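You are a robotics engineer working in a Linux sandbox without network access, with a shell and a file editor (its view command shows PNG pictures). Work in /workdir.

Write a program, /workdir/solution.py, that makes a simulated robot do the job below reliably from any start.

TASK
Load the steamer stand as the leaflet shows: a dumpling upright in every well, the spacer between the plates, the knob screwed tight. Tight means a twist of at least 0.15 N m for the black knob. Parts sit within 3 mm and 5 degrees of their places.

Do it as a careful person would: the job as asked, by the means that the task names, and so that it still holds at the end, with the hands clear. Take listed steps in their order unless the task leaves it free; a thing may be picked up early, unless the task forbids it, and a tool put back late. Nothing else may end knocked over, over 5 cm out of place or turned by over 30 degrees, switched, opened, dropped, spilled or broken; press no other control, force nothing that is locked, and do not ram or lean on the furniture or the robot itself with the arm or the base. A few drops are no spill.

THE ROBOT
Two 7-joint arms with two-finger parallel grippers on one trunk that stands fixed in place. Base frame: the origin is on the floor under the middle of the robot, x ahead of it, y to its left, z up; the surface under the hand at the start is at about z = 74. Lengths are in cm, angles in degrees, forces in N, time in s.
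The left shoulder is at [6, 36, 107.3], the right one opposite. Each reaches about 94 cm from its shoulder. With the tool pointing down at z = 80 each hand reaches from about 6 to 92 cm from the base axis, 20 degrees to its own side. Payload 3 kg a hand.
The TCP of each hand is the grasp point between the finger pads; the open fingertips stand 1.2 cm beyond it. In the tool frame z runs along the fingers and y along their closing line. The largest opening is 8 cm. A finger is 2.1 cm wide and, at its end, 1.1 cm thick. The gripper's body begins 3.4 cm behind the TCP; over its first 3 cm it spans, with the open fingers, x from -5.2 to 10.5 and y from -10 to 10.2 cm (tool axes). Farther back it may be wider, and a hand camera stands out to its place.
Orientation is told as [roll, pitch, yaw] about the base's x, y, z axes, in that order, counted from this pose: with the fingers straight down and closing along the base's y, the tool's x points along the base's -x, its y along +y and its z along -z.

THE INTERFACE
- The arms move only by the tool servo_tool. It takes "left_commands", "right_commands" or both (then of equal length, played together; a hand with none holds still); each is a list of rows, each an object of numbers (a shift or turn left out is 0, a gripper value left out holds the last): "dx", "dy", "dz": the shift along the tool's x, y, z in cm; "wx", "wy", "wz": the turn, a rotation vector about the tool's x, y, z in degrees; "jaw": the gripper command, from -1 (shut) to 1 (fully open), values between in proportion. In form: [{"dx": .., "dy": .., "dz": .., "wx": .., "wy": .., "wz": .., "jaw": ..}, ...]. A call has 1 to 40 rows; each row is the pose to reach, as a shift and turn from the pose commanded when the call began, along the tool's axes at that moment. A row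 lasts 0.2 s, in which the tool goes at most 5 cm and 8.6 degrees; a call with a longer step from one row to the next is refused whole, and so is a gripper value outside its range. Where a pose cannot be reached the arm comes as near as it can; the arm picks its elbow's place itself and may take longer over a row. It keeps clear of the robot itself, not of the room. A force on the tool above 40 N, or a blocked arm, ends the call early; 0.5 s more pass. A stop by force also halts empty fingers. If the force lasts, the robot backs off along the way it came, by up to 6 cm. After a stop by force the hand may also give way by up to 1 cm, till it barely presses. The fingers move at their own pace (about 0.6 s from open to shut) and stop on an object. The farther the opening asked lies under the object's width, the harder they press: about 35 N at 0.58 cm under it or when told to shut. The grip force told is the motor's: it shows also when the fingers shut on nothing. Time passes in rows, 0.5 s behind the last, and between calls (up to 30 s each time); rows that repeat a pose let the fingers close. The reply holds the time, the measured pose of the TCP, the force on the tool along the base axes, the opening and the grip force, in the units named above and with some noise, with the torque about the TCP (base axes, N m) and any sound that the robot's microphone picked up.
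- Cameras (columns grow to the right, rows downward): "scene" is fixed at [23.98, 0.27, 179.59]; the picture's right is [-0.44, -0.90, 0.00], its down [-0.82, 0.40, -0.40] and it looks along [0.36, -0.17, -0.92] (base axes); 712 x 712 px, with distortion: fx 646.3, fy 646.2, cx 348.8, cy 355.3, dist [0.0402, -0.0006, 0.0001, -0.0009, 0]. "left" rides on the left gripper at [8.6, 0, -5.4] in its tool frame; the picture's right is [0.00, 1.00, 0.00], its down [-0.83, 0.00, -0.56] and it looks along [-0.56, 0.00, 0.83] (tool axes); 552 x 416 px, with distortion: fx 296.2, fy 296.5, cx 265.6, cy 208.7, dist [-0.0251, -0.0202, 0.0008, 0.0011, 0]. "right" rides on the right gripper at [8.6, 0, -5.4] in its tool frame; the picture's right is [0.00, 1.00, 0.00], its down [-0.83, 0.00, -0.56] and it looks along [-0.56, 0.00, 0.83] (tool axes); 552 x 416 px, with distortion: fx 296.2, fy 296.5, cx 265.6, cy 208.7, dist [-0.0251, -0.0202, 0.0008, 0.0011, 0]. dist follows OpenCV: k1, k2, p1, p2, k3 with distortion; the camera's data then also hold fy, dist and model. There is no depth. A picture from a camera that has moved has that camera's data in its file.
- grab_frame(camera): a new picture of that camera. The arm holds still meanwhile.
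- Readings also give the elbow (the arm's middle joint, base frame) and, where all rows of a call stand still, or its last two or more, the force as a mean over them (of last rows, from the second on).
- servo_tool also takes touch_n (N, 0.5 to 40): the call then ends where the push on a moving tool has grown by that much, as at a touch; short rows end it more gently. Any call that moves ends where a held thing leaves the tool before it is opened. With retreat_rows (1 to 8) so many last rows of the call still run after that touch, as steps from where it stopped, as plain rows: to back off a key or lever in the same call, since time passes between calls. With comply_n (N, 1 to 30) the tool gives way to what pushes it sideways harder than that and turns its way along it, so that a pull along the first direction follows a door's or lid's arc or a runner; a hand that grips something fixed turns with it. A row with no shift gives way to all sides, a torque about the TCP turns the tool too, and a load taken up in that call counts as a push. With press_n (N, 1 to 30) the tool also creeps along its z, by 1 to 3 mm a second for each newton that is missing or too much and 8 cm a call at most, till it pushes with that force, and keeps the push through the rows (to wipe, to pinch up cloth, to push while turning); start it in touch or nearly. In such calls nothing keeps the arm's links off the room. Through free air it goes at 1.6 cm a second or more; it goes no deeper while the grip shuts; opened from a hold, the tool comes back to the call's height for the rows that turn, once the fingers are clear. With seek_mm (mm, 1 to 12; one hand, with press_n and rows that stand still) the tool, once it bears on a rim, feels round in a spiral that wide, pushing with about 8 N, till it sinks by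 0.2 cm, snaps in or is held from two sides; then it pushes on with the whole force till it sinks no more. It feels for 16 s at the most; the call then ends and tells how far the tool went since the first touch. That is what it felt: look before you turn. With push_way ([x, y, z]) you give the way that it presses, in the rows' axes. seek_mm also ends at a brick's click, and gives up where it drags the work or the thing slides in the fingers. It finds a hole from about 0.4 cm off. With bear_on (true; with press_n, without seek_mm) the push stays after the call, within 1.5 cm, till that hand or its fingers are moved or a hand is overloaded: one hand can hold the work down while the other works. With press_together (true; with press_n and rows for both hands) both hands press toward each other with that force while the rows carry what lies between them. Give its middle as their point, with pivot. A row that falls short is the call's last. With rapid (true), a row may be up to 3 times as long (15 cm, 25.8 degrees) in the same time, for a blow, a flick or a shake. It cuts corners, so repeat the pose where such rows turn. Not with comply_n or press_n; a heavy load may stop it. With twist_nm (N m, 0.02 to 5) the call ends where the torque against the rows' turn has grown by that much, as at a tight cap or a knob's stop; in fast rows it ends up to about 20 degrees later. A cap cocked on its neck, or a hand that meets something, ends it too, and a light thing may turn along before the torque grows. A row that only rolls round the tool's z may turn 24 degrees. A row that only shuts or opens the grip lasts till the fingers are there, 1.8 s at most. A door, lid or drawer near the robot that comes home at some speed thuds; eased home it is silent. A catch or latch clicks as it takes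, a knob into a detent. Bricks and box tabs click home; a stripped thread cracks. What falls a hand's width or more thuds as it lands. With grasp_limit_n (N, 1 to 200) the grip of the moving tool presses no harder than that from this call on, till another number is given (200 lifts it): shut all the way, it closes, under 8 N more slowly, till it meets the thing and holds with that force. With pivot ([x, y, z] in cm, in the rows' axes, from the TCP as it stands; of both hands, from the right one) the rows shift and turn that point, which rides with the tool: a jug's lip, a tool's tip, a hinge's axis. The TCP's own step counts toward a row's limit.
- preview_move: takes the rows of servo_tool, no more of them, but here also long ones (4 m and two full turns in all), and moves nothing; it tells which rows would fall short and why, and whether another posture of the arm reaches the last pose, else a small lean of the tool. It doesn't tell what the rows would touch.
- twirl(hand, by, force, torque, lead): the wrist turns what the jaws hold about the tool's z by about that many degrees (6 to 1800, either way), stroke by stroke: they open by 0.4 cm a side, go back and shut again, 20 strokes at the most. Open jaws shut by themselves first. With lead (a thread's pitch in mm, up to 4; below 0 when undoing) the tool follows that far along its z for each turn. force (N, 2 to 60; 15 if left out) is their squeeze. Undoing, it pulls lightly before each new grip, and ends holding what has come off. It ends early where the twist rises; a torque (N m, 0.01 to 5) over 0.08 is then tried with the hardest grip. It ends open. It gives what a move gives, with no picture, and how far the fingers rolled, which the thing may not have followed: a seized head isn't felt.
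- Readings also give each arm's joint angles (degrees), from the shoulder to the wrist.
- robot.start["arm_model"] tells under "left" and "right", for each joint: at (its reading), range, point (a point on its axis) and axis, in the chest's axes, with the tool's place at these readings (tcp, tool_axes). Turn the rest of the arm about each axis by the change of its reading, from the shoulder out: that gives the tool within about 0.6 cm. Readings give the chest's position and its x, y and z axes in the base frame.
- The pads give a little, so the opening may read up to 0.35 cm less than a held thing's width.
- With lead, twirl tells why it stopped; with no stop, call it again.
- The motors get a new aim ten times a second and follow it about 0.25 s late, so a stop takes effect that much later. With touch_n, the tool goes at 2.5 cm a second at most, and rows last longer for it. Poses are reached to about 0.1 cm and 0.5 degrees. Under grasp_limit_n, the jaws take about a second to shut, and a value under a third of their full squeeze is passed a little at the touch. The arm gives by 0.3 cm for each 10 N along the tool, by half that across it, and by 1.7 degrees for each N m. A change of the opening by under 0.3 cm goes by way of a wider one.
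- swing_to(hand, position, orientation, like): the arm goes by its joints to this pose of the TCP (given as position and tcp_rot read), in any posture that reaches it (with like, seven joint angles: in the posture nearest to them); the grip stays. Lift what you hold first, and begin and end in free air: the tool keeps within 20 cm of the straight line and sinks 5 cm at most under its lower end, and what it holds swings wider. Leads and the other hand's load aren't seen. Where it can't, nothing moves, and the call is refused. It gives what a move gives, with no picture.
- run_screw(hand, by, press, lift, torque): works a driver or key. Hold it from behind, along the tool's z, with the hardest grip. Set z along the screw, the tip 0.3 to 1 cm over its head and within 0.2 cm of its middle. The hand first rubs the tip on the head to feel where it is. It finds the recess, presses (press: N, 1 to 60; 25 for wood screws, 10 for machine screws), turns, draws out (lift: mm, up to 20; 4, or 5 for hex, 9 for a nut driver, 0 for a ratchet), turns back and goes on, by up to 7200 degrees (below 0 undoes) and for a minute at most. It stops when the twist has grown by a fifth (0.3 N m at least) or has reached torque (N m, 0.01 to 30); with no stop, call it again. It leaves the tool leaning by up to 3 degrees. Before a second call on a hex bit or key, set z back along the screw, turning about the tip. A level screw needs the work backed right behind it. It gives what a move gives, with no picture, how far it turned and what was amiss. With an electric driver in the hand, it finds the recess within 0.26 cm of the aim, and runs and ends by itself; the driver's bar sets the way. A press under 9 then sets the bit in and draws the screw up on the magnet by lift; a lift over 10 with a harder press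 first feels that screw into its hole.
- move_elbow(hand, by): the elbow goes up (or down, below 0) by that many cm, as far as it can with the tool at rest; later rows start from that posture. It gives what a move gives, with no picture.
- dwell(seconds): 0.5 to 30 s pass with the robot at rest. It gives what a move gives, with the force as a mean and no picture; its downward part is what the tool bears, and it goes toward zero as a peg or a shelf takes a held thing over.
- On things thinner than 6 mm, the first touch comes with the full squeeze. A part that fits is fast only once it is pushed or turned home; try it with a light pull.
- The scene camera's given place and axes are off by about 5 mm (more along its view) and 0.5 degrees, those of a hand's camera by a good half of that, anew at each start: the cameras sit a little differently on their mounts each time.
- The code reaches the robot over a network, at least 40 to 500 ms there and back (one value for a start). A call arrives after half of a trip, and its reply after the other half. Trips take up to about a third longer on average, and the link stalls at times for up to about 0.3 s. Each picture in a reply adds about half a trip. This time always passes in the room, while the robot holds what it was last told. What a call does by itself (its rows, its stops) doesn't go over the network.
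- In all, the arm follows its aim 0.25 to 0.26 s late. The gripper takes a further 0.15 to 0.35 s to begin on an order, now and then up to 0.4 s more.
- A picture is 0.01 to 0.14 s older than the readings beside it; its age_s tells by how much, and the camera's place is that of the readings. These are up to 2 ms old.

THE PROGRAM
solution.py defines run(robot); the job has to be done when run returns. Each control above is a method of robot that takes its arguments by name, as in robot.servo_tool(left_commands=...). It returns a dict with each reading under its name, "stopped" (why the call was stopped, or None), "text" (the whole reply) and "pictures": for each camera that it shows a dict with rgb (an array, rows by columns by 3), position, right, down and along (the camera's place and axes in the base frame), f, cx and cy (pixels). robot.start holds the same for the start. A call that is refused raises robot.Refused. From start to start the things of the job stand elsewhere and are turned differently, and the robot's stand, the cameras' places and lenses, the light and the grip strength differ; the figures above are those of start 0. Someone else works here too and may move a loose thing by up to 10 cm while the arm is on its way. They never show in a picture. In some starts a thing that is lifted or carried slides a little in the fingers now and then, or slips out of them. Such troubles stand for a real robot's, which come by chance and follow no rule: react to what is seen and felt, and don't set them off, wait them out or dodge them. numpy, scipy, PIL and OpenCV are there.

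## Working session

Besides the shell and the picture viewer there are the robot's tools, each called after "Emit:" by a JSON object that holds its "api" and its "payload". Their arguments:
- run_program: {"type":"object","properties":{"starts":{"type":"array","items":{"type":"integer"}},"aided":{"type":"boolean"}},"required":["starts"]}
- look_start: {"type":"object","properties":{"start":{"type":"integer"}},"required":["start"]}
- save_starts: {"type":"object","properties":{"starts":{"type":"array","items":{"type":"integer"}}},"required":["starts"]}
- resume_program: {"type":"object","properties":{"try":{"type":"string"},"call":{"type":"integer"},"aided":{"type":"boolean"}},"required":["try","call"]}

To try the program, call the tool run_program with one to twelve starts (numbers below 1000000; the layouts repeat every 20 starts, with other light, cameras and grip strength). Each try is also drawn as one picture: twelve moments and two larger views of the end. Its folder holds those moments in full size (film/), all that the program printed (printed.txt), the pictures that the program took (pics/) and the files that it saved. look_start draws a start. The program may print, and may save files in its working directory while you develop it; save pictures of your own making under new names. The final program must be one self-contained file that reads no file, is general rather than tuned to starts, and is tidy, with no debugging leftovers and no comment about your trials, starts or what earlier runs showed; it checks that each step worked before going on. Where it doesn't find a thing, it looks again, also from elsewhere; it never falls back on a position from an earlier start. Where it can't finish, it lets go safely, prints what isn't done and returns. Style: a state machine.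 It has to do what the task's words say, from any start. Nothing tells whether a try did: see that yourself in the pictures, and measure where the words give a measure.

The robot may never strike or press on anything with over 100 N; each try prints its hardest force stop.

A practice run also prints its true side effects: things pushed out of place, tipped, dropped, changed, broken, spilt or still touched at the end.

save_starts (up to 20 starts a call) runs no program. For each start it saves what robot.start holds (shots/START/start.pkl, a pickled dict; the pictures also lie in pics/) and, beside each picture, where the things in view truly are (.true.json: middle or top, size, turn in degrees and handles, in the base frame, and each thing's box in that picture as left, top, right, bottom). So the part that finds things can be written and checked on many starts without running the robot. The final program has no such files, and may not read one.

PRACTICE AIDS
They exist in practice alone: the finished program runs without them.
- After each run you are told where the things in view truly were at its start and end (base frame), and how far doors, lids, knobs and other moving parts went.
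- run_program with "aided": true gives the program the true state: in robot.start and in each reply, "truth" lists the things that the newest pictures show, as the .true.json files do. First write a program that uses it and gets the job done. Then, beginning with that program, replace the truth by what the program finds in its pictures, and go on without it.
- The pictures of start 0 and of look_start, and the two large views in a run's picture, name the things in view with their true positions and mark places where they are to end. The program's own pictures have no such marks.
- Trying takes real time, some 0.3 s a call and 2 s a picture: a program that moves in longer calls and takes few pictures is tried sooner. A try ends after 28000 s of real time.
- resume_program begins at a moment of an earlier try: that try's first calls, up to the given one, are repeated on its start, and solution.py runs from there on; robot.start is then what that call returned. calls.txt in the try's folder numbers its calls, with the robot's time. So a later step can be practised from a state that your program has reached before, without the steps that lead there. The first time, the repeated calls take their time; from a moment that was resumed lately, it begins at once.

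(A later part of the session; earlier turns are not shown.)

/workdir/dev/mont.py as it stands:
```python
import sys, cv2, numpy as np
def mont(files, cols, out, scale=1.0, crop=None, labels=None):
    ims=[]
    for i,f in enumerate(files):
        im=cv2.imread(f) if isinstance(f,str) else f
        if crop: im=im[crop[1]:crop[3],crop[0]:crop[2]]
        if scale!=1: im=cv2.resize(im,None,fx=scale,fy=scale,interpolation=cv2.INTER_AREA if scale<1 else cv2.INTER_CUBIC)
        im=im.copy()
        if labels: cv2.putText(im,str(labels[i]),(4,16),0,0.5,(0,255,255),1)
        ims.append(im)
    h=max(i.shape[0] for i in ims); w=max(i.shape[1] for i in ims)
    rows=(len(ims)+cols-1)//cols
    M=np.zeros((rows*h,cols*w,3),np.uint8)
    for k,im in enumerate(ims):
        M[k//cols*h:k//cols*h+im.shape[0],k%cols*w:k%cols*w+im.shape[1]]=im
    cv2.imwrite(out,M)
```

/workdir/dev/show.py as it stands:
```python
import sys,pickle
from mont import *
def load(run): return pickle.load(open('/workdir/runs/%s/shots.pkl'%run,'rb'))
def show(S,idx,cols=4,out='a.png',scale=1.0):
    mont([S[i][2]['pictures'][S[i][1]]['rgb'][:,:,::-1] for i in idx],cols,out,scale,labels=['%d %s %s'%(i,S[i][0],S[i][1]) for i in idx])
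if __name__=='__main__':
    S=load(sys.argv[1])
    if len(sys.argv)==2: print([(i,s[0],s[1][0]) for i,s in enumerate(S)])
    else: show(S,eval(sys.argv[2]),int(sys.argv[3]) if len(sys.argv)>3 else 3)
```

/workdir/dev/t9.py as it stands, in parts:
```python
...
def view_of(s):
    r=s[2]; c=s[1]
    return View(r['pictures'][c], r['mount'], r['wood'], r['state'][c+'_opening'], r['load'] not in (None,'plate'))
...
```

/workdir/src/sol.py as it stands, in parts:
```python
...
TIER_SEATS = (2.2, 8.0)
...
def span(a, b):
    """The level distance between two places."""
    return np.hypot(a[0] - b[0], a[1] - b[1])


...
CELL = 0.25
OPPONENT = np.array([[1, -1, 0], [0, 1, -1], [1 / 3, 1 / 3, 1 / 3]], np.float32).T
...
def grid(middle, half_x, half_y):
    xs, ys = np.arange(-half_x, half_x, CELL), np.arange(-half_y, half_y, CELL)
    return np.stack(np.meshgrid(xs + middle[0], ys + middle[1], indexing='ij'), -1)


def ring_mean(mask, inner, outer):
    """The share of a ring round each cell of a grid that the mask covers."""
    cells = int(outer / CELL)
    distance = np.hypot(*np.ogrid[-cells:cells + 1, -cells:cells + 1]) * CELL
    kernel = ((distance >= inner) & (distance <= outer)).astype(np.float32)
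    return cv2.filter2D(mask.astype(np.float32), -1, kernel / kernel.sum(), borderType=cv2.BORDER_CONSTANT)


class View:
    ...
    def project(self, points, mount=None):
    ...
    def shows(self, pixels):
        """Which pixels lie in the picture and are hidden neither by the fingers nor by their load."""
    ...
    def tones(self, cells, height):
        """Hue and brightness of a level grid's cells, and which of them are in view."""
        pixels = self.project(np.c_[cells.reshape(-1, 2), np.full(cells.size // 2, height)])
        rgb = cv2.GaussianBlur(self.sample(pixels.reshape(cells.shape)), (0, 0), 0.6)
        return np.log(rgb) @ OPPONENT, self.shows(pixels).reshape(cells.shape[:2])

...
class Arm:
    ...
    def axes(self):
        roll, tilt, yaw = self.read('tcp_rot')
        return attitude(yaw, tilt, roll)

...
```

Emit:
{"api": "run_program", "payload": {"starts": [20,22,27,33,39], "aided": true}}

```text
start 20: the program ran to its end; ended at 417 s after 241 calls; force stops 0; side effects: none; picture: runs/028_start20/film.png
truly, at the start (base frame, cm): steamer stand middle [55.6, -8.6, 81.4], turned -89.0 degrees; steamer plate middle [68.8, 8.6, 76.8], turned -89.0 degrees; rice dumpling middle [48.2, -25.3, 76.9], turned -134.0 degrees; rice dumpling middle [49.9, -34.2, 76.9], turned -52.0 degrees; rice dumpling middle [50.3, -45.1, 76.9], turned 175.0 degrees; steamer plate middle [52.2, 18.4, 76.8], turned -89.0 degrees; rice dumpling middle [59.8, -24.5, 76.9], turned -89.0 degrees; rice dumpling middle [61.8, -35.9, 76.9], turned -5.0 degrees; rice dumpling middle [60.0, -43.5, 76.9], turned -15.0 degrees; brass spacer middle [71.8, -24.4, 76.1], turned -89.0 degrees; black knob middle [71.1, 26.6, 76.4], turned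 -89.0 degrees; brown board middle [60.5, -8.5, 74.5], turned -89.0 degrees
truly, at the end (base frame, cm): steamer stand middle [55.7, -8.6, 81.4], turned -89.0 degrees; steamer plate middle [68.8, 8.6, 76.8], turned -89.0 degrees; rice dumpling middle [63.1, 1.0, 76.4], turned 80.0 degrees; rice dumpling middle [60.1, -9.9, 79.2], turned -16.0 degrees; rice dumpling middle [50.3, -45.1, 76.9], turned 175.0 degrees; steamer plate middle [55.7, -8.6, 79.0], turned -5.0 degrees; rice dumpling middle [56.0, -3.7, 79.5], turned -39.0 degrees; rice dumpling middle [56.7, -12.4, 80.5], turned -8.0 degrees; rice dumpling middle [70.1, -4.3, 76.4], turned -71.0 degrees; brass spacer middle [71.8, -24.4, 76.1], turned -89.0 degrees; black knob middle [71.1, 26.6, 76.4], turned -89.0 degrees; brown board middle [60.6, -8.5, 74.5], turned -89.0 degrees; orange t-shirt middle [53.8, 51.2, 77.8]; blue plastic basin middle [64.5, 50.7, 76.5], turned -90.0 degrees; checked towel middle [74.3, 51.5, 76.9]; steamer stand leaflet middle [95.8, -25.2, 87.3], turned -85.0 degrees

start 22: the program ran to its end; ended at 451 s after 259 calls; force stops 0; side effects: none; picture: runs/028_start22/film.png
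truly, at the start (base frame, cm): steamer stand middle [66.2, 7.3, 81.4], turned -90.0 degrees; steamer plate middle [79.6, 24.4, 76.8], turned -90.0 degrees; rice dumpling middle [60.3, -8.7, 76.9], turned -90.0 degrees; rice dumpling middle [60.3, -18.2, 76.9], turned -53.0 degrees; rice dumpling middle [60.4, -27.7, 76.9], turned -16.0 degrees; steamer plate middle [63.1, 34.3, 76.8], turned -90.0 degrees; rice dumpling middle [68.9, -7.3, 76.9], turned 145.0 degrees; rice dumpling middle [70.3, -18.2, 76.9], turned -53.0 degrees; rice dumpling middle [70.4, -27.7, 76.9], turned -16.0 degrees; brass spacer middle [80.0, -7.1, 76.1], turned -8.0 degrees; black knob middle [80.8, 37.5, 76.4], turned 52.0 degrees; brown board middle [71.2, 7.3, 74.5], turned -90.0 degrees
truly, at the end (base frame, cm): steamer stand middle [66.2, 7.2, 81.4], turned -90.0 degrees; steamer plate middle [79.6, 24.4, 76.8], turned -90.0 degrees; rice dumpling middle [74.4, 15.6, 76.6], turned -22.0 degrees; rice dumpling middle [60.8, -18.7, 76.9], turned -54.0 degrees; rice dumpling middle [60.4, -27.7, 76.9], turned -16.0 degrees; steamer plate middle [66.2, 7.2, 79.0], turned 7.0 degrees; rice dumpling middle [65.7, 11.6, 79.5], turned -168.0 degrees; rice dumpling middle [70.8, 6.3, 79.8], turned -39.0 degrees; rice dumpling middle [70.4, -27.7, 76.9], turned -16.0 degrees; brass spacer middle [80.0, -7.1, 76.1], turned -8.0 degrees; black knob middle [80.8, 37.5, 76.4], turned 52.0 degrees; brown board middle [71.2, 7.3, 74.5], turned -90.0 degrees; orange t-shirt middle [63.8, 66.2, 77.8]; blue plastic basin middle [74.5, 65.7, 76.5], turned -90.0 degrees; checked towel middle [84.3, 66.5, 76.9]; steamer stand leaflet middle [103.2, -11.4, 87.3], turned -95.0 degrees

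start 27: the program ran to its end; ended at 416 s after 243 calls; force stops 0; side effects: none; picture: runs/028_start27/film.png
truly, at the start (base frame, cm): steamer stand middle [62.9, 5.0, 81.4], turned -118.0 degrees; steamer plate middle [74.5, 24.0, 76.8], turned -90.0 degrees; rice dumpling middle [55.0, -9.0, 76.9], turned -90.0 degrees; rice dumpling middle [55.0, -18.5, 76.9], turned -53.0 degrees; rice dumpling middle [55.3, -26.5, 76.9], turned 151.0 degrees; steamer plate middle [58.0, 34.0, 76.8], turned -90.0 degrees; rice dumpling middle [65.0, -9.0, 76.9], turned -90.0 degrees; rice dumpling middle [65.0, -18.5, 76.9], turned -53.0 degrees; rice dumpling middle [66.1, -27.1, 76.9], turned 82.0 degrees; brass spacer middle [77.0, -9.0, 76.1], turned -90.0 degrees; black knob middle [77.0, 42.0, 76.4], turned -90.0 degrees; brown board middle [66.0, 7.0, 74.5], turned -90.0 degrees
truly, at the end (base frame, cm): steamer stand middle [62.9, 5.0, 81.4], turned -118.0 degrees; steamer plate middle [74.5, 24.0, 76.8], turned -90.0 degrees; rice dumpling middle [66.2, 2.9, 79.8], turned -101.0 degrees; rice dumpling middle [57.8, 5.4, 80.5], turned -46.0 degrees; rice dumpling middle [55.3, -26.5, 76.9], turned 151.0 degrees; steamer plate middle [62.8, 4.9, 79.0], turned 7.0 degrees; rice dumpling middle [62.0, 9.5, 79.5], turned -49.0 degrees; rice dumpling middle [77.9, 9.3, 76.9], turned -57.0 degrees; rice dumpling middle [69.9, 4.0, 80.4], turned 84.0 degrees; brass spacer middle [77.0, -9.0, 76.1], turned -90.0 degrees; black knob middle [77.0, 42.0, 76.4], turned -90.0 degrees; brown board middle [66.0, 7.0, 74.5], turned -90.0 degrees; orange t-shirt middle [58.9, 66.2, 77.8]; blue plastic basin middle [69.5, 65.7, 76.5], turned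 -90.0 degrees; checked towel middle [79.3, 66.5, 76.9]; steamer stand leaflet middle [99.8, -11.3, 87.3], turned -88.0 degrees

start 33: the program ran to its end; ended at 550 s after 256 calls; force stops 0; side effects: none; picture: runs/028_start33/film.png
truly, at the start (base frame, cm): steamer stand middle [56.0, -3.0, 81.4], turned -90.0 degrees; steamer plate middle [69.5, 14.0, 76.8], turned -90.0 degrees; rice dumpling middle [50.0, -19.0, 76.9], turned -90.0 degrees; rice dumpling middle [50.0, -28.5, 76.9], turned -53.0 degrees; rice dumpling middle [48.8, -35.8, 76.9], turned -30.0 degrees; steamer plate middle [53.0, 24.0, 76.8], turned -90.0 degrees; rice dumpling middle [60.0, -19.0, 76.9], turned -90.0 degrees; rice dumpling middle [61.4, -27.3, 76.9], turned 96.0 degrees; rice dumpling middle [59.9, -36.4, 76.9], turned -129.0 degrees; brass spacer middle [70.5, -20.7, 76.1], turned 106.0 degrees; black knob middle [71.9, 26.1, 76.4], turned 128.0 degrees; brown board middle [61.0, -3.0, 74.5], turned -90.0 degrees
truly, at the end (base frame, cm): steamer stand middle [56.1, -3.1, 81.4], turned -90.0 degrees; steamer plate middle [69.5, 14.0, 76.8], turned -90.0 degrees; rice dumpling middle [53.2, -6.4, 79.2], turned -135.0 degrees; rice dumpling middle [52.9, -16.3, 76.4], turned 55.0 degrees; rice dumpling middle [48.8, -35.8, 76.9], turned -30.0 degrees; steamer plate middle [56.1, -3.1, 79.0], turned 4.0 degrees; rice dumpling middle [51.4, 7.6, 76.4], turned 116.0 degrees; rice dumpling middle [51.8, -0.2, 80.3], turned 97.0 degrees; rice dumpling middle [59.9, -36.4, 76.9], turned -129.0 degrees; brass spacer middle [70.5, -20.7, 76.1], turned 106.0 degrees; black knob middle [71.9, 26.1, 76.4], turned 128.0 degrees; brown board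 middle [61.0, -3.0, 74.5], turned -90.0 degrees; orange t-shirt middle [53.9, 56.2, 77.8]; blue plastic basin middle [64.5, 55.7, 76.5], turned -90.0 degrees; checked towel middle [74.3, 56.5, 76.9]; steamer stand leaflet middle [93.6, -20.0, 87.3], turned -82.0 degrees

start 39: the program ran to its end; ended at 426 s after 240 calls; force stops 0; side effects: stand dumpling0 on the floor; picture: runs/028_start39/film.png
truly, at the start (base frame, cm): steamer stand middle [61.0, 7.0, 81.4], turned -90.0 degrees; steamer plate middle [74.5, 24.0, 76.8], turned -90.0 degrees; rice dumpling middle [55.0, -9.0, 76.9], turned -90.0 degrees; rice dumpling middle [55.0, -18.5, 76.9], turned -53.0 degrees; rice dumpling middle [55.0, -28.0, 76.9], turned -16.0 degrees; steamer plate middle [58.0, 34.0, 76.8], turned -90.0 degrees; rice dumpling middle [65.0, -9.0, 76.9], turned -90.0 degrees; rice dumpling middle [65.0, -18.5, 76.9], turned -53.0 degrees; rice dumpling middle [64.2, -26.1, 76.9], turned -139.0 degrees; brass spacer middle [75.0, -7.7, 76.1], turned -75.0 degrees; black knob middle [77.0, 42.0, 76.4], turned -90.0 degrees; brown board middle [66.0, 7.0, 74.5], turned -90.0 degrees
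truly, at the end (base frame, cm): steamer stand middle [61.1, 7.0, 81.4], turned -90.0 degrees; steamer plate middle [74.5, 24.0, 76.8], turned -90.0 degrees; rice dumpling middle [55.9, 4.7, 79.6], turned -96.0 degrees; rice dumpling middle [55.0, -28.0, 76.9], turned -16.0 degrees; steamer plate middle [61.1, 6.9, 79.0], turned 5.0 degrees; rice dumpling middle [60.4, 11.6, 79.5], turned 29.0 degrees; rice dumpling middle [63.5, 9.0, 80.4], turned -57.0 degrees; rice dumpling middle [59.3, 28.4, 76.4], turned -173.0 degrees; brass spacer middle [75.0, -7.7, 76.1], turned -75.0 degrees; black knob middle [77.0, 42.0, 76.4], turned -90.0 degrees; brown board middle [66.0, 7.0, 74.5], turned -90.0 degrees; orange t-shirt middle [58.8, 66.2, 77.8]; blue plastic basin middle [69.5, 65.7, 76.5], turned -90.0 degrees; checked towel middle [79.3, 66.5, 76.9]; steamer stand leaflet middle [99.1, -15.0, 87.3], turned -85.0 degrees
```

```bash
cd /workdir; grep -h "STACK\|SETBACK" runs/028_start*/log.txt | cut -c1-260; cd dev; cat > t13.py <<'E'
from t9 import *
import show
def rounds(pat='028_start*'):
    for run in sorted(glob.glob('../runs/'+pat)):
        run=run.split('/')[-1]; S=load(run)
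        for i,s in enumerate(S):
            if 'job' in s[2]:
                yield run,i,S[i-6:i+1],s[2]['job'],[t for t in s[2]['truth'] if 'dumpling' in t['name']]
if __name__=='__main__':
    R=list(rounds())
    print(len(R))
    S=[]
    for k in (4,14): S+=R[k][2][1:]
    show.show([S[i] for i in (0,2,4,1,3,5,6,8,10,7,9,11)],range(12),3,scale=0.9)
E
python t13.py
```

```text
 209.8 STACK [([48.2, -25.3, 76.9], 0), ([49.9, -34.2, 76.9], 0), ([50.3, -45.1, 76.9], 0), ([55.9, -4.0, 79.4], 2), ([61.8, -35.9, 76.9], 0), ([60.0, -43.5, 76.9], 0)]
 263.1 STACK [([63.1, 1.0, 76.4], 124), ([49.9, -34.2, 76.9], 0), ([50.3, -45.1, 76.9], 0), ([55.8, -4.0, 79.4], 2), ([61.8, -35.9, 76.9], 0), ([60.0, -43.5, 76.9], 0)]
 315.1 STACK [([63.1, 1.0, 76.4], 124), ([59.7, -9.8, 79.3], 95), ([50.3, -45.1, 76.9], 0), ([56.2, -3.9, 79.4], 2), ([61.8, -35.9, 76.9], 0), ([60.0, -43.5, 76.9], 0)]
 365.6 STACK [([63.1, 1.0, 76.4], 124), ([59.9, -9.8, 79.3], 94), ([50.3, -45.1, 76.9], 0), ([56.1, -3.9, 79.5], 0), ([56.7, -12.3, 80.4], 0), ([60.0, -43.5, 76.9], 0)]
 417.1 STACK [([63.1, 1.0, 76.4], 124), ([60.1, -9.9, 79.2], 96), ([50.3, -45.1, 76.9], 0), ([56.0, -3.7, 79.5], 2), ([56.7, -12.4, 80.5], 2), ([70.1, -4.3, 76.4], 124)]
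 204.3 STACK [([60.3, -8.7, 76.9], 0), ([60.3, -18.2, 76.9], 0), ([60.4, -27.7, 76.9], 0), ([65.8, 11.6, 79.4], 2), ([70.3, -18.2, 76.9], 0), ([70.4, -27.7, 76.9], 0)]
 258.9 STACK [([74.4, 15.6, 76.6], 100), ([60.3, -18.2, 76.9], 0), ([60.4, -27.7, 76.9], 0), ([65.7, 11.6, 79.4], 1), ([70.3, -18.2, 76.9], 0), ([70.4, -27.7, 76.9], 0)]
 318.8 STACK [([74.4, 15.6, 76.6], 100), ([60.3, -18.2, 76.9], 0), ([60.4, -27.7, 76.9], 0), ([65.7, 11.6, 79.5], 2), ([70.8, 6.3, 79.8], 23), ([70.4, -27.7, 76.9], 0)]
 341.4 SETBACK the dumpling slipped out of the fingers dumplings/travel/rise/go
 385.7 STACK [([74.4, 15.6, 76.6], 100), ([60.8, -18.7, 76.9], 0), ([60.4, -27.7, 76.9], 0), ([65.7, 11.6, 79.5], 2), ([70.8, 6.3, 79.8], 23), ([70.4, -27.7, 76.9], 0)]
 403.9 SETBACK the dumpling lies on its side dumplings/fetch/take/grasp
 451.0 STACK [([74.4, 15.6, 76.6], 100), ([60.8, -18.7, 76.9], 0), ([60.4, -27.7, 76.9], 0), ([65.7, 11.6, 79.5], 2), ([70.8, 6.3, 79.8], 23), ([70.4, -27.7, 76.9], 0)]
 209.2 STACK [([55.0, -9.0, 76.9], 0), ([55.0, -18.5, 76.9], 0), ([55.3, -26.5, 76.9], 0), ([62.4, 9.7, 79.4], 1), ([65.0, -18.5, 76.9], 0), ([66.1, -27.1, 76.9], 0)]
 259.0 STACK [([68.5, 3.4, 79.2], 93), ([55.0, -18.5, 76.9], 0), ([55.3, -26.5, 76.9], 0), ([62.6, 9.5, 79.5], 2), ([65.0, -18.5, 76.9], 0), ([66.1, -27.1, 76.9], 0)]
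 311.0 STACK [([68.6, 3.6, 79.2], 95), ([55.0, -18.5, 76.9], 0), ([55.3, -26.5, 76.9], 0), ([62.3, 9.5, 79.4], 2), ([77.9, 9.3, 76.9], 0), ([66.1, -27.1, 76.9], 0)]
 362.1 STACK [([66.3, 2.9, 79.9], 24), ([57.7, 5.6, 80.4], 0), ([55.3, -26.5, 76.9], 0), ([62.1, 9.5, 79.5], 0), ([77.9, 9.3, 76.9], 0), ([66.1, -27.1, 76.9], 0)]
 415.5 STACK [([66.2, 2.9, 79.8], 23), ([57.8, 5.4, 80.5], 0), ([55.3, -26.5, 76.9], 0), ([62.0, 9.5, 79.5], 0), ([77.9, 9.3, 76.9], 0), ([69.9, 4.0, 80.4], 0)]
 200.5 SETBACK the dumpling slipped out of the fingers dumplings/carry_to/travel/rise/go
 253.9 STACK [([50.0, -19.0, 76.9], 0), ([50.0, -28.5, 76.9], 0), ([48.8, -35.8, 76.9], 0), ([60.0, -19.0, 76.9], 0), ([61.4, -27.3, 76.9], 0), ([59.9, -36.4, 76.9], 0)]
 318.6 STACK [([50.0, -19.0, 76.9], 0), ([50.0, -28.5, 76.9], 0), ([48.8, -35.8, 76.9], 0), ([51.4, 7.6, 76.4], 124), ([61.4, -27.3, 76.9], 0), ([59.9, -36.4, 76.9], 0)]
 381.9 STACK [([53.3, -6.5, 79.1], 100), ([50.0, -28.5, 76.9], 0), ([48.8, -35.8, 76.9], 0), ([51.4, 7.6, 76.4], 124), ([61.4, -27.3, 76.9], 0), ([59.9, -36.4, 76.9], 0)]
 448.2 STACK [([53.2, -6.4, 79.2], 98), ([50.0, -28.5, 76.9], 0), ([48.8, -35.8, 76.9], 0), ([51.4, 7.6, 76.4], 124), ([51.8, -0.2, 80.3], 2), ([59.9, -36.4, 76.9], 0)]
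 476.2 SETBACK the dumpling slipped out of the fingers dumplings/travel/go
 548.9 STACK [([53.2, -6.4, 79.2], 98), ([52.9, -16.3, 76.4], 124), ([48.8, -35.8, 76.9], 0), ([51.4, 7.6, 76.4], 124), ([51.8, -0.2, 80.3], 2), ([59.9, -36.4, 76.9], 0)]
 210.5 STACK [([55.0, -9.0, 76.9], 0), ([55.0, -18.5, 76.9], 0), ([55.0, -28.0, 76.9], 0), ([60.3, 11.7, 79.4], 2), ([65.0, -18.5, 76.9], 0), ([64.2, -26.1, 76.9], 0)]
 260.7 STACK [([20.3, 17.3, 1.4], 124), ([55.0, -18.5, 76.9], 0), ([55.0, -28.0, 76.9], 0), ([60.7, 11.5, 79.4], 2), ([65.0, -18.5, 76.9], 0), ([64.2, -26.1, 76.9], 0)]
 317.2 STACK [([20.3, 17.3, 1.4], 124), ([55.0, -18.5, 76.9], 0), ([55.0, -28.0, 76.9], 0), ([60.4, 11.8, 79.4], 2), ([63.6, 9.2, 80.4], 2), ([64.2, -26.1, 76.9], 0)]
 366.8 STACK [([20.3, 17.3, 1.4], 124), ([55.9, 4.9, 79.6], 72), ([55.0, -28.0, 76.9], 0), ([60.5, 11.8, 79.5], 0), ([63.6, 9.1, 80.4], 0), ([64.2, -26.1, 76.9], 0)]
 426.0 STACK [([20.3, 17.3, 1.4], 124), ([55.9, 4.7, 79.6], 74), ([55.0, -28.0, 76.9], 0), ([60.4, 11.6, 79.5], 0), ([63.5, 9.0, 80.4], 0), ([59.3, 28.4, 76.4], 124)]
25
```

View /workdir/dev/a.png

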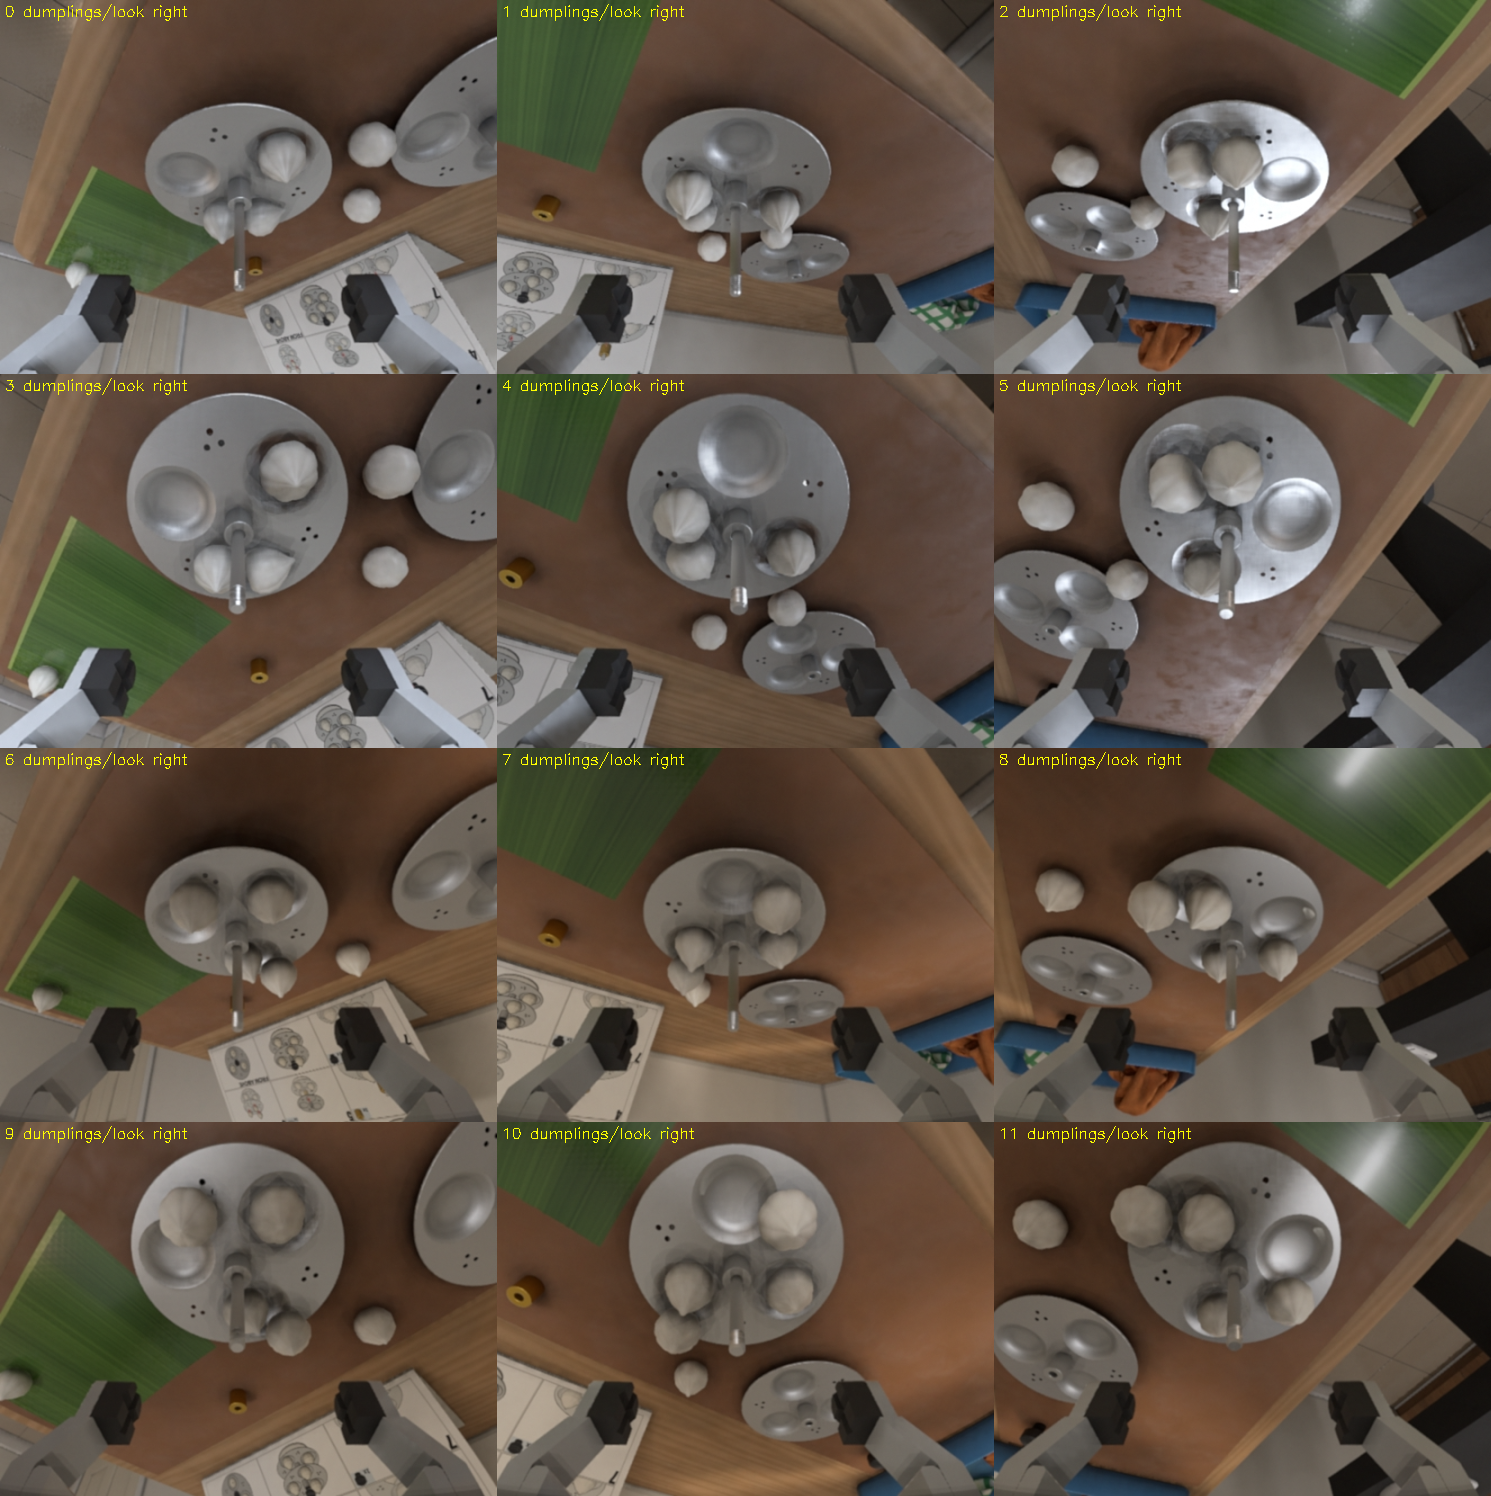

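```bash
cd /workdir/dev; cat > t14.py <<'E'
from t13 import *
from mont import mont
def warm(views,stand,seat,h=2.3):
    cells=grid(stand,11,11); r=np.linalg.norm(cells-stand[:2],axis=2)
    out=[]
    for v in views:
        t,seen=v.tones(cells,stand[2]+seat+h)
        w=t[...,0]+t[...,1]
        base=np.percentile(w[seen&(r<7)],25)
        out.append(w-base)
    return cells,np.array(out)
if __name__=='__main__':
    R=list(rounds()); ims=[]
    for run,i,S,job,T in R:
        V=[view_of(S[k]) for k in (2,4,6)]
        cells,W=warm(V,job['stand'],2.2)
        band=(W>0.05)&(W<0.25)
        sc=np.mean([ring_mean(b,0,1.4) for b in band],0)
        im=cv2.applyColorMap(np.uint8(np.clip(np.median(W,0)/0.3,0,1)*255),cv2.COLORMAP_JET)
        im2=cv2.applyColorMap(np.uint8(sc*255),cv2.COLORMAP_JET)
        im=cv2.resize(np.hstack([im,im2]),None,fx=2,fy=2)
        for t in T:
            c=(np.array(t['centre'][:2])-cells[0,0])/CELL*2
            if 0<c.min() and c.max()<176 and t['centre'][2]>78: cv2.circle(im,(int(c[1])+176,int(c[0])),2,(255,255,255),-1)
        ims.append(im)
    mont(ims,5,'a.png')
E
python t14.py
```

```text
(no output)
```

View /workdir/dev/a.png

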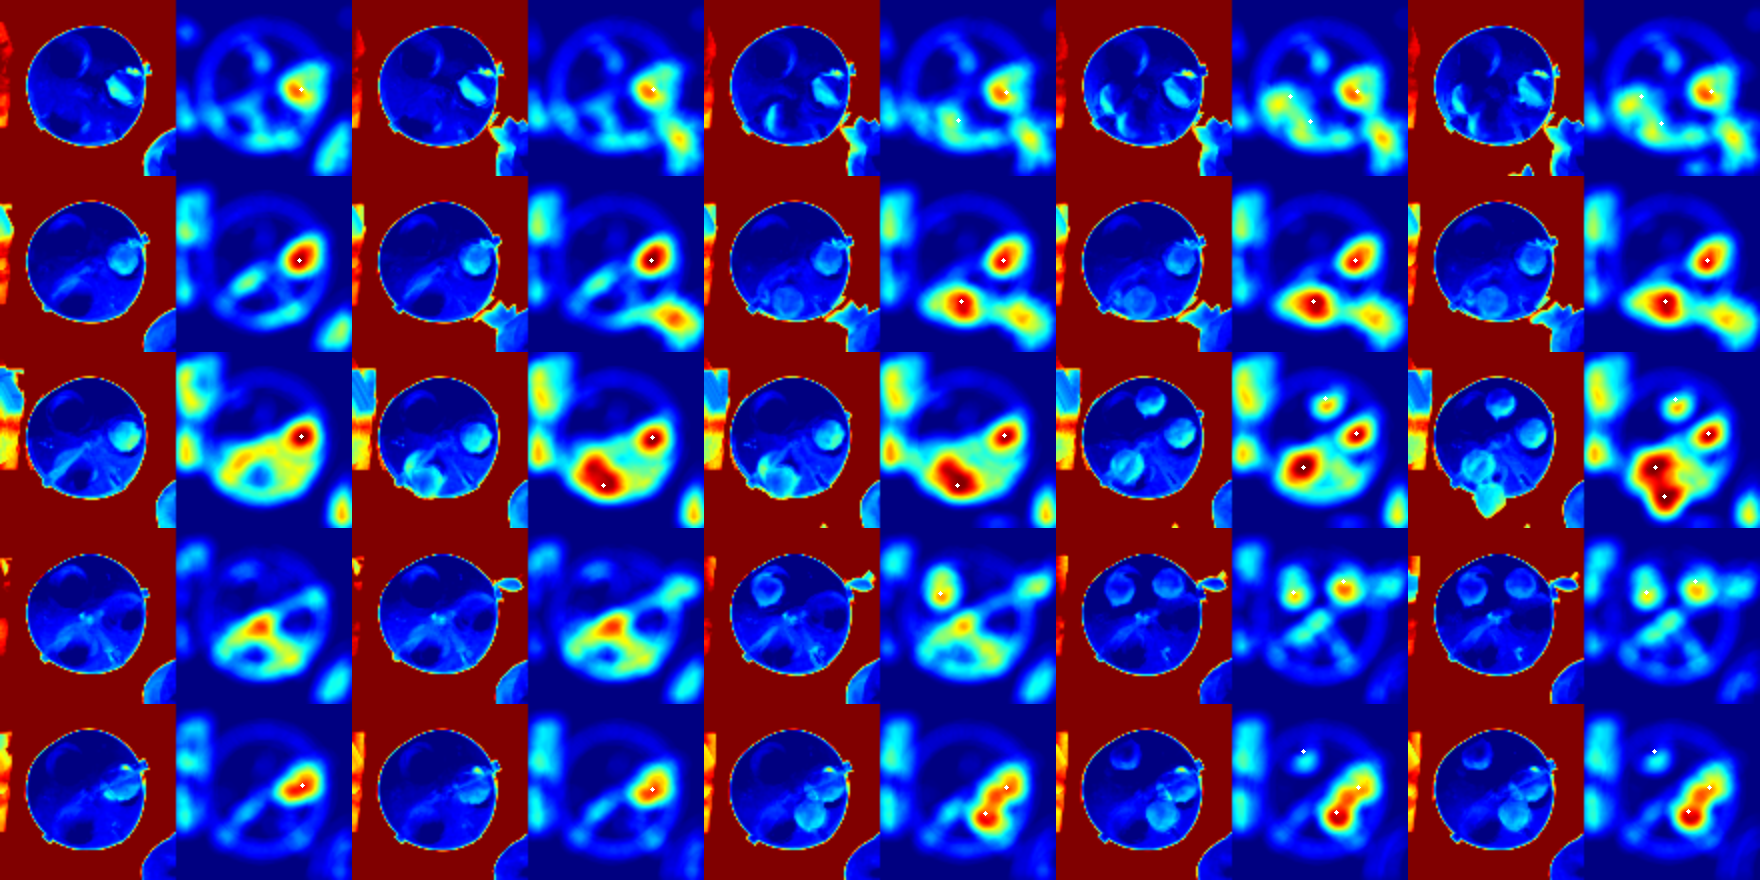

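```bash
cd /workdir/dev; cat > t15.py <<'E'
from t13 import *
from mont import mont
def tensor(v,eps=0.012,sig=1.0):
    t=(np.log(v.rgb)@OPPONENT)*np.float32([2,2,1])
    gx,gy=(cv2.Sobel(t,-1,*d,scale=1/8) for d in ((1,0),(0,1)))
    J=cv2.GaussianBlur(np.dstack([(gx*gx-gy*gy).sum(2),2*(gx*gy).sum(2),(gx*gx+gy*gy).sum(2)]),(0,0),sig)
    return J[...,:2]/(J[...,2:]+eps**2)
def roundness(v,centres,R=1.8,**k):
    J=tensor(v,**k)
    ray=centres-v.place; ray/=np.linalg.norm(ray,axis=1,keepdims=True)
    a=np.cross(ray,v.axes[:,1]); a/=np.linalg.norm(a,axis=1,keepdims=True); b=np.cross(ray,a)
    mid=v.project(centres); out=[]
    for ang in np.radians(np.arange(0,360,12)):
        p=v.project(centres+R*(a*np.cos(ang)+b*np.sin(ang)))
        d=np.arctan2(*(p-mid).T[::-1])
        j=cv2.remap(J,p[None].astype(np.float32),None,cv2.INTER_LINEAR)[0]
        out.append((j[:,0]*np.cos(2*d)+j[:,1]*np.sin(2*d))*v.shows(p))
    return np.mean(out,0)
def search(V,stand,seat,**k):
    cells=grid(stand,9,9); hs=np.arange(1.7,3.1,0.3)
    C=np.array([[*c,stand[2]+seat+h] for h in hs for c in cells.reshape(-1,2)])
    sc=np.mean([roundness(v,C,**k) for v in V],0).reshape(len(hs),*cells.shape[:2])
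    return cells,sc.max(0),hs[sc.argmax(0)]
if __name__=='__main__':
  R=list(rounds(sys.argv[1] if len(sys.argv)>1 else '028_start*'))
  for ks,kw in (((2,4,6),{}),((2,4,6),dict(eps=0.006)),((2,4,6),dict(eps=0.003)),((2,4,6),dict(eps=0.006,R=1.72)),((1,2,3,4,5,6),dict(eps=0.006))):
    pos=[];neg=[];err=[];ims=[]
    for run,i,S,job,T in R:
        V=[view_of(S[k]) for k in ks]; seat=TIER_SEATS[len(job['tiers'])-1]
        cells,sc,h=search(V,job['stand'],seat,**kw)
        far=np.ones(sc.shape,bool)
        for t in T:
            if t['centre'][2]>75+seat+1 and span(t['centre'],job['stand'])<9:
                d=np.linalg.norm(cells-t['centre'][:2],axis=2); far&=d>3.2
                m=np.where(d<3.2,sc,0); ij=np.unravel_index(m.argmax(),m.shape); pos.append(m.max()); err.append(d[ij])
        neg.append(sc[far].max())
        ims.append(cv2.resize(cv2.applyColorMap(np.uint8(np.clip(sc/0.7,0,1)*255),cv2.COLORMAP_JET),None,fx=3,fy=3))
    print(ks,kw,'\n pos',np.sort(pos)[:14],'\n neg',np.sort(neg)[::-1][:10],'\n err',np.sort(err)[::-1][:10])
    if kw==dict(eps=0.006) and len(ks)==3: mont(ims,5,'a.png')
E
time python t15.py
```

```text
(2, 4, 6) {} 
 pos [0.52 0.54 0.61 0.62 0.63 0.63 0.63 0.65 0.65 0.67 0.68 0.68 0.69 0.69] 
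 neg [0.64 0.62 0.61 0.59 0.56 0.54 0.53 0.45 0.44 0.44] 
 err [0.77 0.68 0.67 0.65 0.57 0.54 0.52 0.48 0.47 0.41]
(2, 4, 6) {'eps': 0.006} 
 pos [0.56 0.57 0.63 0.64 0.65 0.65 0.65 0.67 0.68 0.68 0.69 0.7  0.71 0.71] 
 neg [0.72 0.69 0.69 0.66 0.61 0.61 0.6  0.52 0.51 0.51] 
 err [0.78 0.77 0.68 0.67 0.65 0.57 0.52 0.48 0.47 0.41]
(2, 4, 6) {'eps': 0.003} 
 pos [0.57 0.58 0.64 0.65 0.65 0.66 0.66 0.68 0.69 0.69 0.7  0.71 0.71 0.71] 
 neg [0.75 0.72 0.72 0.68 0.63 0.63 0.62 0.54 0.54 0.53] 
 err [0.78 0.77 0.68 0.67 0.65 0.57 0.52 0.48 0.47 0.41]
(2, 4, 6) {'eps': 0.006, 'R': 1.72} 
 pos [0.52 0.53 0.54 0.61 0.62 0.64 0.66 0.67 0.68 0.69 0.69 0.69 0.69 0.69] 
 neg [0.71 0.71 0.7  0.69 0.63 0.59 0.59 0.54 0.53 0.53] 
 err [0.78 0.68 0.67 0.65 0.57 0.55 0.54 0.52 0.48 0.36]
(1, 2, 3, 4, 5, 6) {'eps': 0.006} 
 pos [0.51 0.53 0.55 0.57 0.58 0.59 0.59 0.59 0.59 0.6  0.6  0.61 0.62 0.62] 
 neg [0.57 0.57 0.54 0.44 0.44 0.43 0.42 0.42 0.41 0.41] 
 err [0.78 0.68 0.67 0.65 0.57 0.54 0.52 0.43 0.41 0.38]
real	2m13.975s
user	2m13.187s
sys	0m0.529s
```

```bash
cd /workdir/dev; cat > t16.py <<'E'
from t15 import *
R=list(rounds(sys.argv[1] if len(sys.argv)>1 else '028_start*'))
for run,i,S,job,T in R:
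    V=[view_of(S[k]) for k in (2,4,6)]; seat=TIER_SEATS[len(job['tiers'])-1]
    cells,sc,h=search(V,job['stand'],seat,eps=0.015)
    r=np.linalg.norm(cells-job['stand'][:2],axis=2); sc=sc*(r>2.6)*(r<8.2)
    txt=''
    while sc.max()>0.33:
        ij=np.unravel_index(sc.argmax(),sc.shape); c=cells[ij]
        t=min(T,key=lambda t:span(t['centre'],c)); ok=span(t['centre'],c)<1 and t['centre'][2]>76+seat
        txt+=' %s%.2f(r%.1f h%.1f%s)'%('+' if ok else 'X',sc[ij],r[ij],h[ij],' t%d'%t['tilt'] if ok else '')
        sc=sc*(np.linalg.norm(cells-c,axis=2)>3.0)
    print(run[4:],i,sum(t['centre'][2]>76+seat for t in T),txt)
E
python t16.py
```

```text
start20 35 1  +0.66(r4.8 h1.7 t2) X0.36(r4.5 h1.7)
start20 45 1  +0.68(r4.8 h1.7 t2) X0.36(r4.1 h1.7)
start20 55 2  +0.72(r4.8 h1.7 t2) +0.63(r4.3 h2.0 t95) X0.36(r4.3 h1.7)
start20 65 3  +0.71(r3.9 h2.6 t0) +0.70(r4.8 h1.7 t0) +0.61(r4.4 h2.3 t94) X0.37(r4.0 h1.7)
start20 75 3  +0.72(r3.9 h2.9 t2) +0.69(r5.0 h2.0 t2) +0.61(r4.6 h2.3 t96) X0.35(r5.2 h1.7)
start22 35 1  +0.70(r4.5 h1.7 t2) X0.37(r4.2 h1.7) X0.36(r5.3 h2.0)
start22 45 1  +0.71(r4.5 h1.7 t1) X0.40(r4.4 h1.7) X0.35(r5.3 h2.0)
start22 55 2  +0.74(r4.8 h2.3 t23) +0.68(r4.5 h1.7 t2) X0.38(r3.7 h1.7)
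start22 67 2  +0.74(r4.8 h2.3 t23) +0.69(r4.5 h1.7 t2) X0.40(r4.4 h1.7)
start22 80 2  +0.73(r4.8 h2.3 t23) +0.68(r4.5 h1.7 t2) X0.41(r4.3 h1.7)
start27 35 1  +0.70(r4.8 h1.7 t1) X0.57(r4.5 h1.7)
start27 45 2  +0.69(r4.5 h1.7 t2) +0.64(r5.3 h2.3 t93) X0.60(r4.3 h1.7)
start27 55 2  +0.69(r4.6 h2.3 t2) +0.68(r5.2 h2.3 t95) X0.57(r4.3 h1.7)
start27 65 3  +0.68(r5.3 h2.9 t0) +0.67(r4.6 h1.7 t0) +0.61(r3.6 h2.3 t24) X0.56(r4.5 h1.7)
start27 75 4  +0.70(r5.0 h2.6 t0) +0.70(r7.1 h2.9 t0) +0.68(r4.6 h2.3 t0) +0.62(r4.1 h2.9 t23) X0.53(r4.6 h1.7)
start33 36 0  X0.50(r4.5 h1.7)
start33 46 0  X0.51(r4.4 h1.7)
start33 56 1  +0.73(r4.6 h2.0 t100)
start33 66 2  +0.74(r5.2 h2.6 t2) +0.70(r4.6 h2.3 t98)
start33 83 2  +0.77(r5.2 h2.6 t2) +0.73(r4.6 h2.0 t98) X0.33(r5.0 h2.0)
start39 35 1  +0.73(r4.9 h1.7 t2) X0.39(r4.7 h1.7)
start39 45 1  +0.70(r4.8 h2.0 t2) X0.41(r4.7 h1.7)
start39 55 2  +0.67(r4.8 h2.0 t2) +0.50(r3.2 h2.6 t2) X0.41(r4.4 h1.7)
start39 65 3  +0.69(r5.3 h2.3 t72) +0.68(r4.8 h2.0 t0) +0.59(r3.2 h2.6 t0)
start39 75 3  +0.68(r4.8 h1.7 t0) +0.68(r5.4 h2.3 t74) +0.52(r3.2 h2.6 t0)
```

```bash
cd /workdir/dev; cat > t17.py <<'E'
from t15 import *
R=list(rounds(sys.argv[1] if len(sys.argv)>1 else '028_start*'))
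import collections
res=collections.defaultdict(lambda:([],[],[]))
for run,i,S,job,T in R:
    V=[view_of(S[k]) for k in (2,4,6)]; seat=TIER_SEATS[len(job['tiers'])-1]; stand=job['stand']
    cells=grid(stand,8.5,8.5); hs=np.array([1.7,2.2,2.7]); r=np.linalg.norm(cells-stand[:2],axis=2)
    C=np.array([[*c,stand[2]+seat+h] for h in hs for c in cells.reshape(-1,2)])
    for eps,sig in ((0.015,1.0),(0.015,0.5),(0.03,0.5)):
      M={Rr:np.mean([roundness(v,C,R=Rr,eps=eps,sig=sig) for v in V],0).reshape(3,*r.shape) for Rr in (1.8,1.4,1.1)}
      for name,sc in (('plain',M[1.8]),('-1.4',M[1.8]-M[1.4]),('-.5*1.4',M[1.8]-0.5*M[1.4]),('-1.1',M[1.8]-M[1.1]),('-.5*1.1',M[1.8]-0.5*M[1.1])):
        sc=sc.max(0)*(r>2.6)*(r<8.2); far=np.ones(sc.shape,bool); pos,neg,err=res[eps,sig,name]
        for t in T:
            if t['centre'][2]>75+seat+1 and span(t['centre'],stand)<9:
                d=np.linalg.norm(cells-t['centre'][:2],axis=2); far&=d>3.2
                m=np.where(d<2,sc,-1); ij=np.unravel_index(m.argmax(),m.shape); pos.append(m.max()); err.append(d[ij])
        neg.append(sc[far].max())
for k,(pos,neg,err) in res.items(): print(k,'pos',np.sort(pos)[:6],'neg',np.sort(neg)[::-1][:6],'err',np.sort(err)[::-1][:4])
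E
time python t17.py
```

```text
(0.015, 1.0, 'plain') pos [0.5  0.52 0.57 0.6  0.61 0.61] neg [0.6  0.57 0.57 0.56 0.53 0.51] err [0.78 0.77 0.68 0.67]
(0.015, 1.0, '-1.4') pos [0.33 0.34 0.35 0.36 0.36 0.37] neg [0.33 0.33 0.32 0.32 0.31 0.31] err [0.86 0.77 0.67 0.67]
(0.015, 1.0, '-.5*1.4') pos [0.44 0.45 0.46 0.47 0.5  0.51] neg [0.41 0.4  0.38 0.36 0.35 0.34] err [0.77 0.67 0.67 0.65]
(0.015, 1.0, '-1.1') pos [0.4  0.41 0.44 0.45 0.48 0.48] neg [0.41 0.4  0.39 0.39 0.38 0.37] err [0.86 0.77 0.68 0.67]
(0.015, 1.0, '-.5*1.1') pos [0.47 0.5  0.5  0.51 0.52 0.54] neg [0.47 0.45 0.44 0.43 0.41 0.41] err [0.78 0.77 0.68 0.67]
(0.015, 0.5, 'plain') pos [0.47 0.5  0.55 0.56 0.56 0.58] neg [0.58 0.56 0.55 0.53 0.52 0.48] err [0.78 0.77 0.68 0.67]
(0.015, 0.5, '-1.4') pos [0.31 0.32 0.32 0.35 0.36 0.36] neg [0.35 0.32 0.32 0.32 0.31 0.31] err [0.86 0.77 0.67 0.67]
(0.015, 0.5, '-.5*1.4') pos [0.42 0.43 0.44 0.44 0.46 0.47] neg [0.41 0.4  0.37 0.35 0.35 0.34] err [0.77 0.67 0.67 0.65]
(0.015, 0.5, '-1.1') pos [0.36 0.38 0.41 0.44 0.45 0.45] neg [0.41 0.4  0.39 0.38 0.38 0.37] err [0.86 0.77 0.68 0.67]
(0.015, 0.5, '-.5*1.1') pos [0.44 0.46 0.47 0.47 0.48 0.52] neg [0.46 0.44 0.42 0.42 0.4  0.4 ] err [0.78 0.77 0.68 0.67]
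(0.03, 0.5, 'plain') pos [0.37 0.39 0.46 0.47 0.49 0.5 ] neg [0.39 0.37 0.37 0.37 0.37 0.34] err [0.77 0.68 0.67 0.65]
(0.03, 0.5, '-1.4') pos [0.3  0.3  0.31 0.31 0.32 0.33] neg [0.25 0.25 0.23 0.23 0.23 0.23] err [0.77 0.67 0.67 0.65]
(0.03, 0.5, '-.5*1.4') pos [0.34 0.35 0.38 0.42 0.42 0.42] neg [0.29 0.28 0.26 0.26 0.26 0.25] err [0.77 0.68 0.67 0.67]
(0.03, 0.5, '-1.1') pos [0.34 0.34 0.36 0.37 0.38 0.4 ] neg [0.3  0.28 0.28 0.27 0.27 0.27] err [0.68 0.67 0.65 0.57]
(0.03, 0.5, '-.5*1.1') pos [0.36 0.38 0.4  0.43 0.43 0.44] neg [0.31 0.3  0.29 0.29 0.29 0.29] err [0.77 0.68 0.67 0.67]
real	1m56.081s
user	1m55.484s
sys	0m0.231s
```

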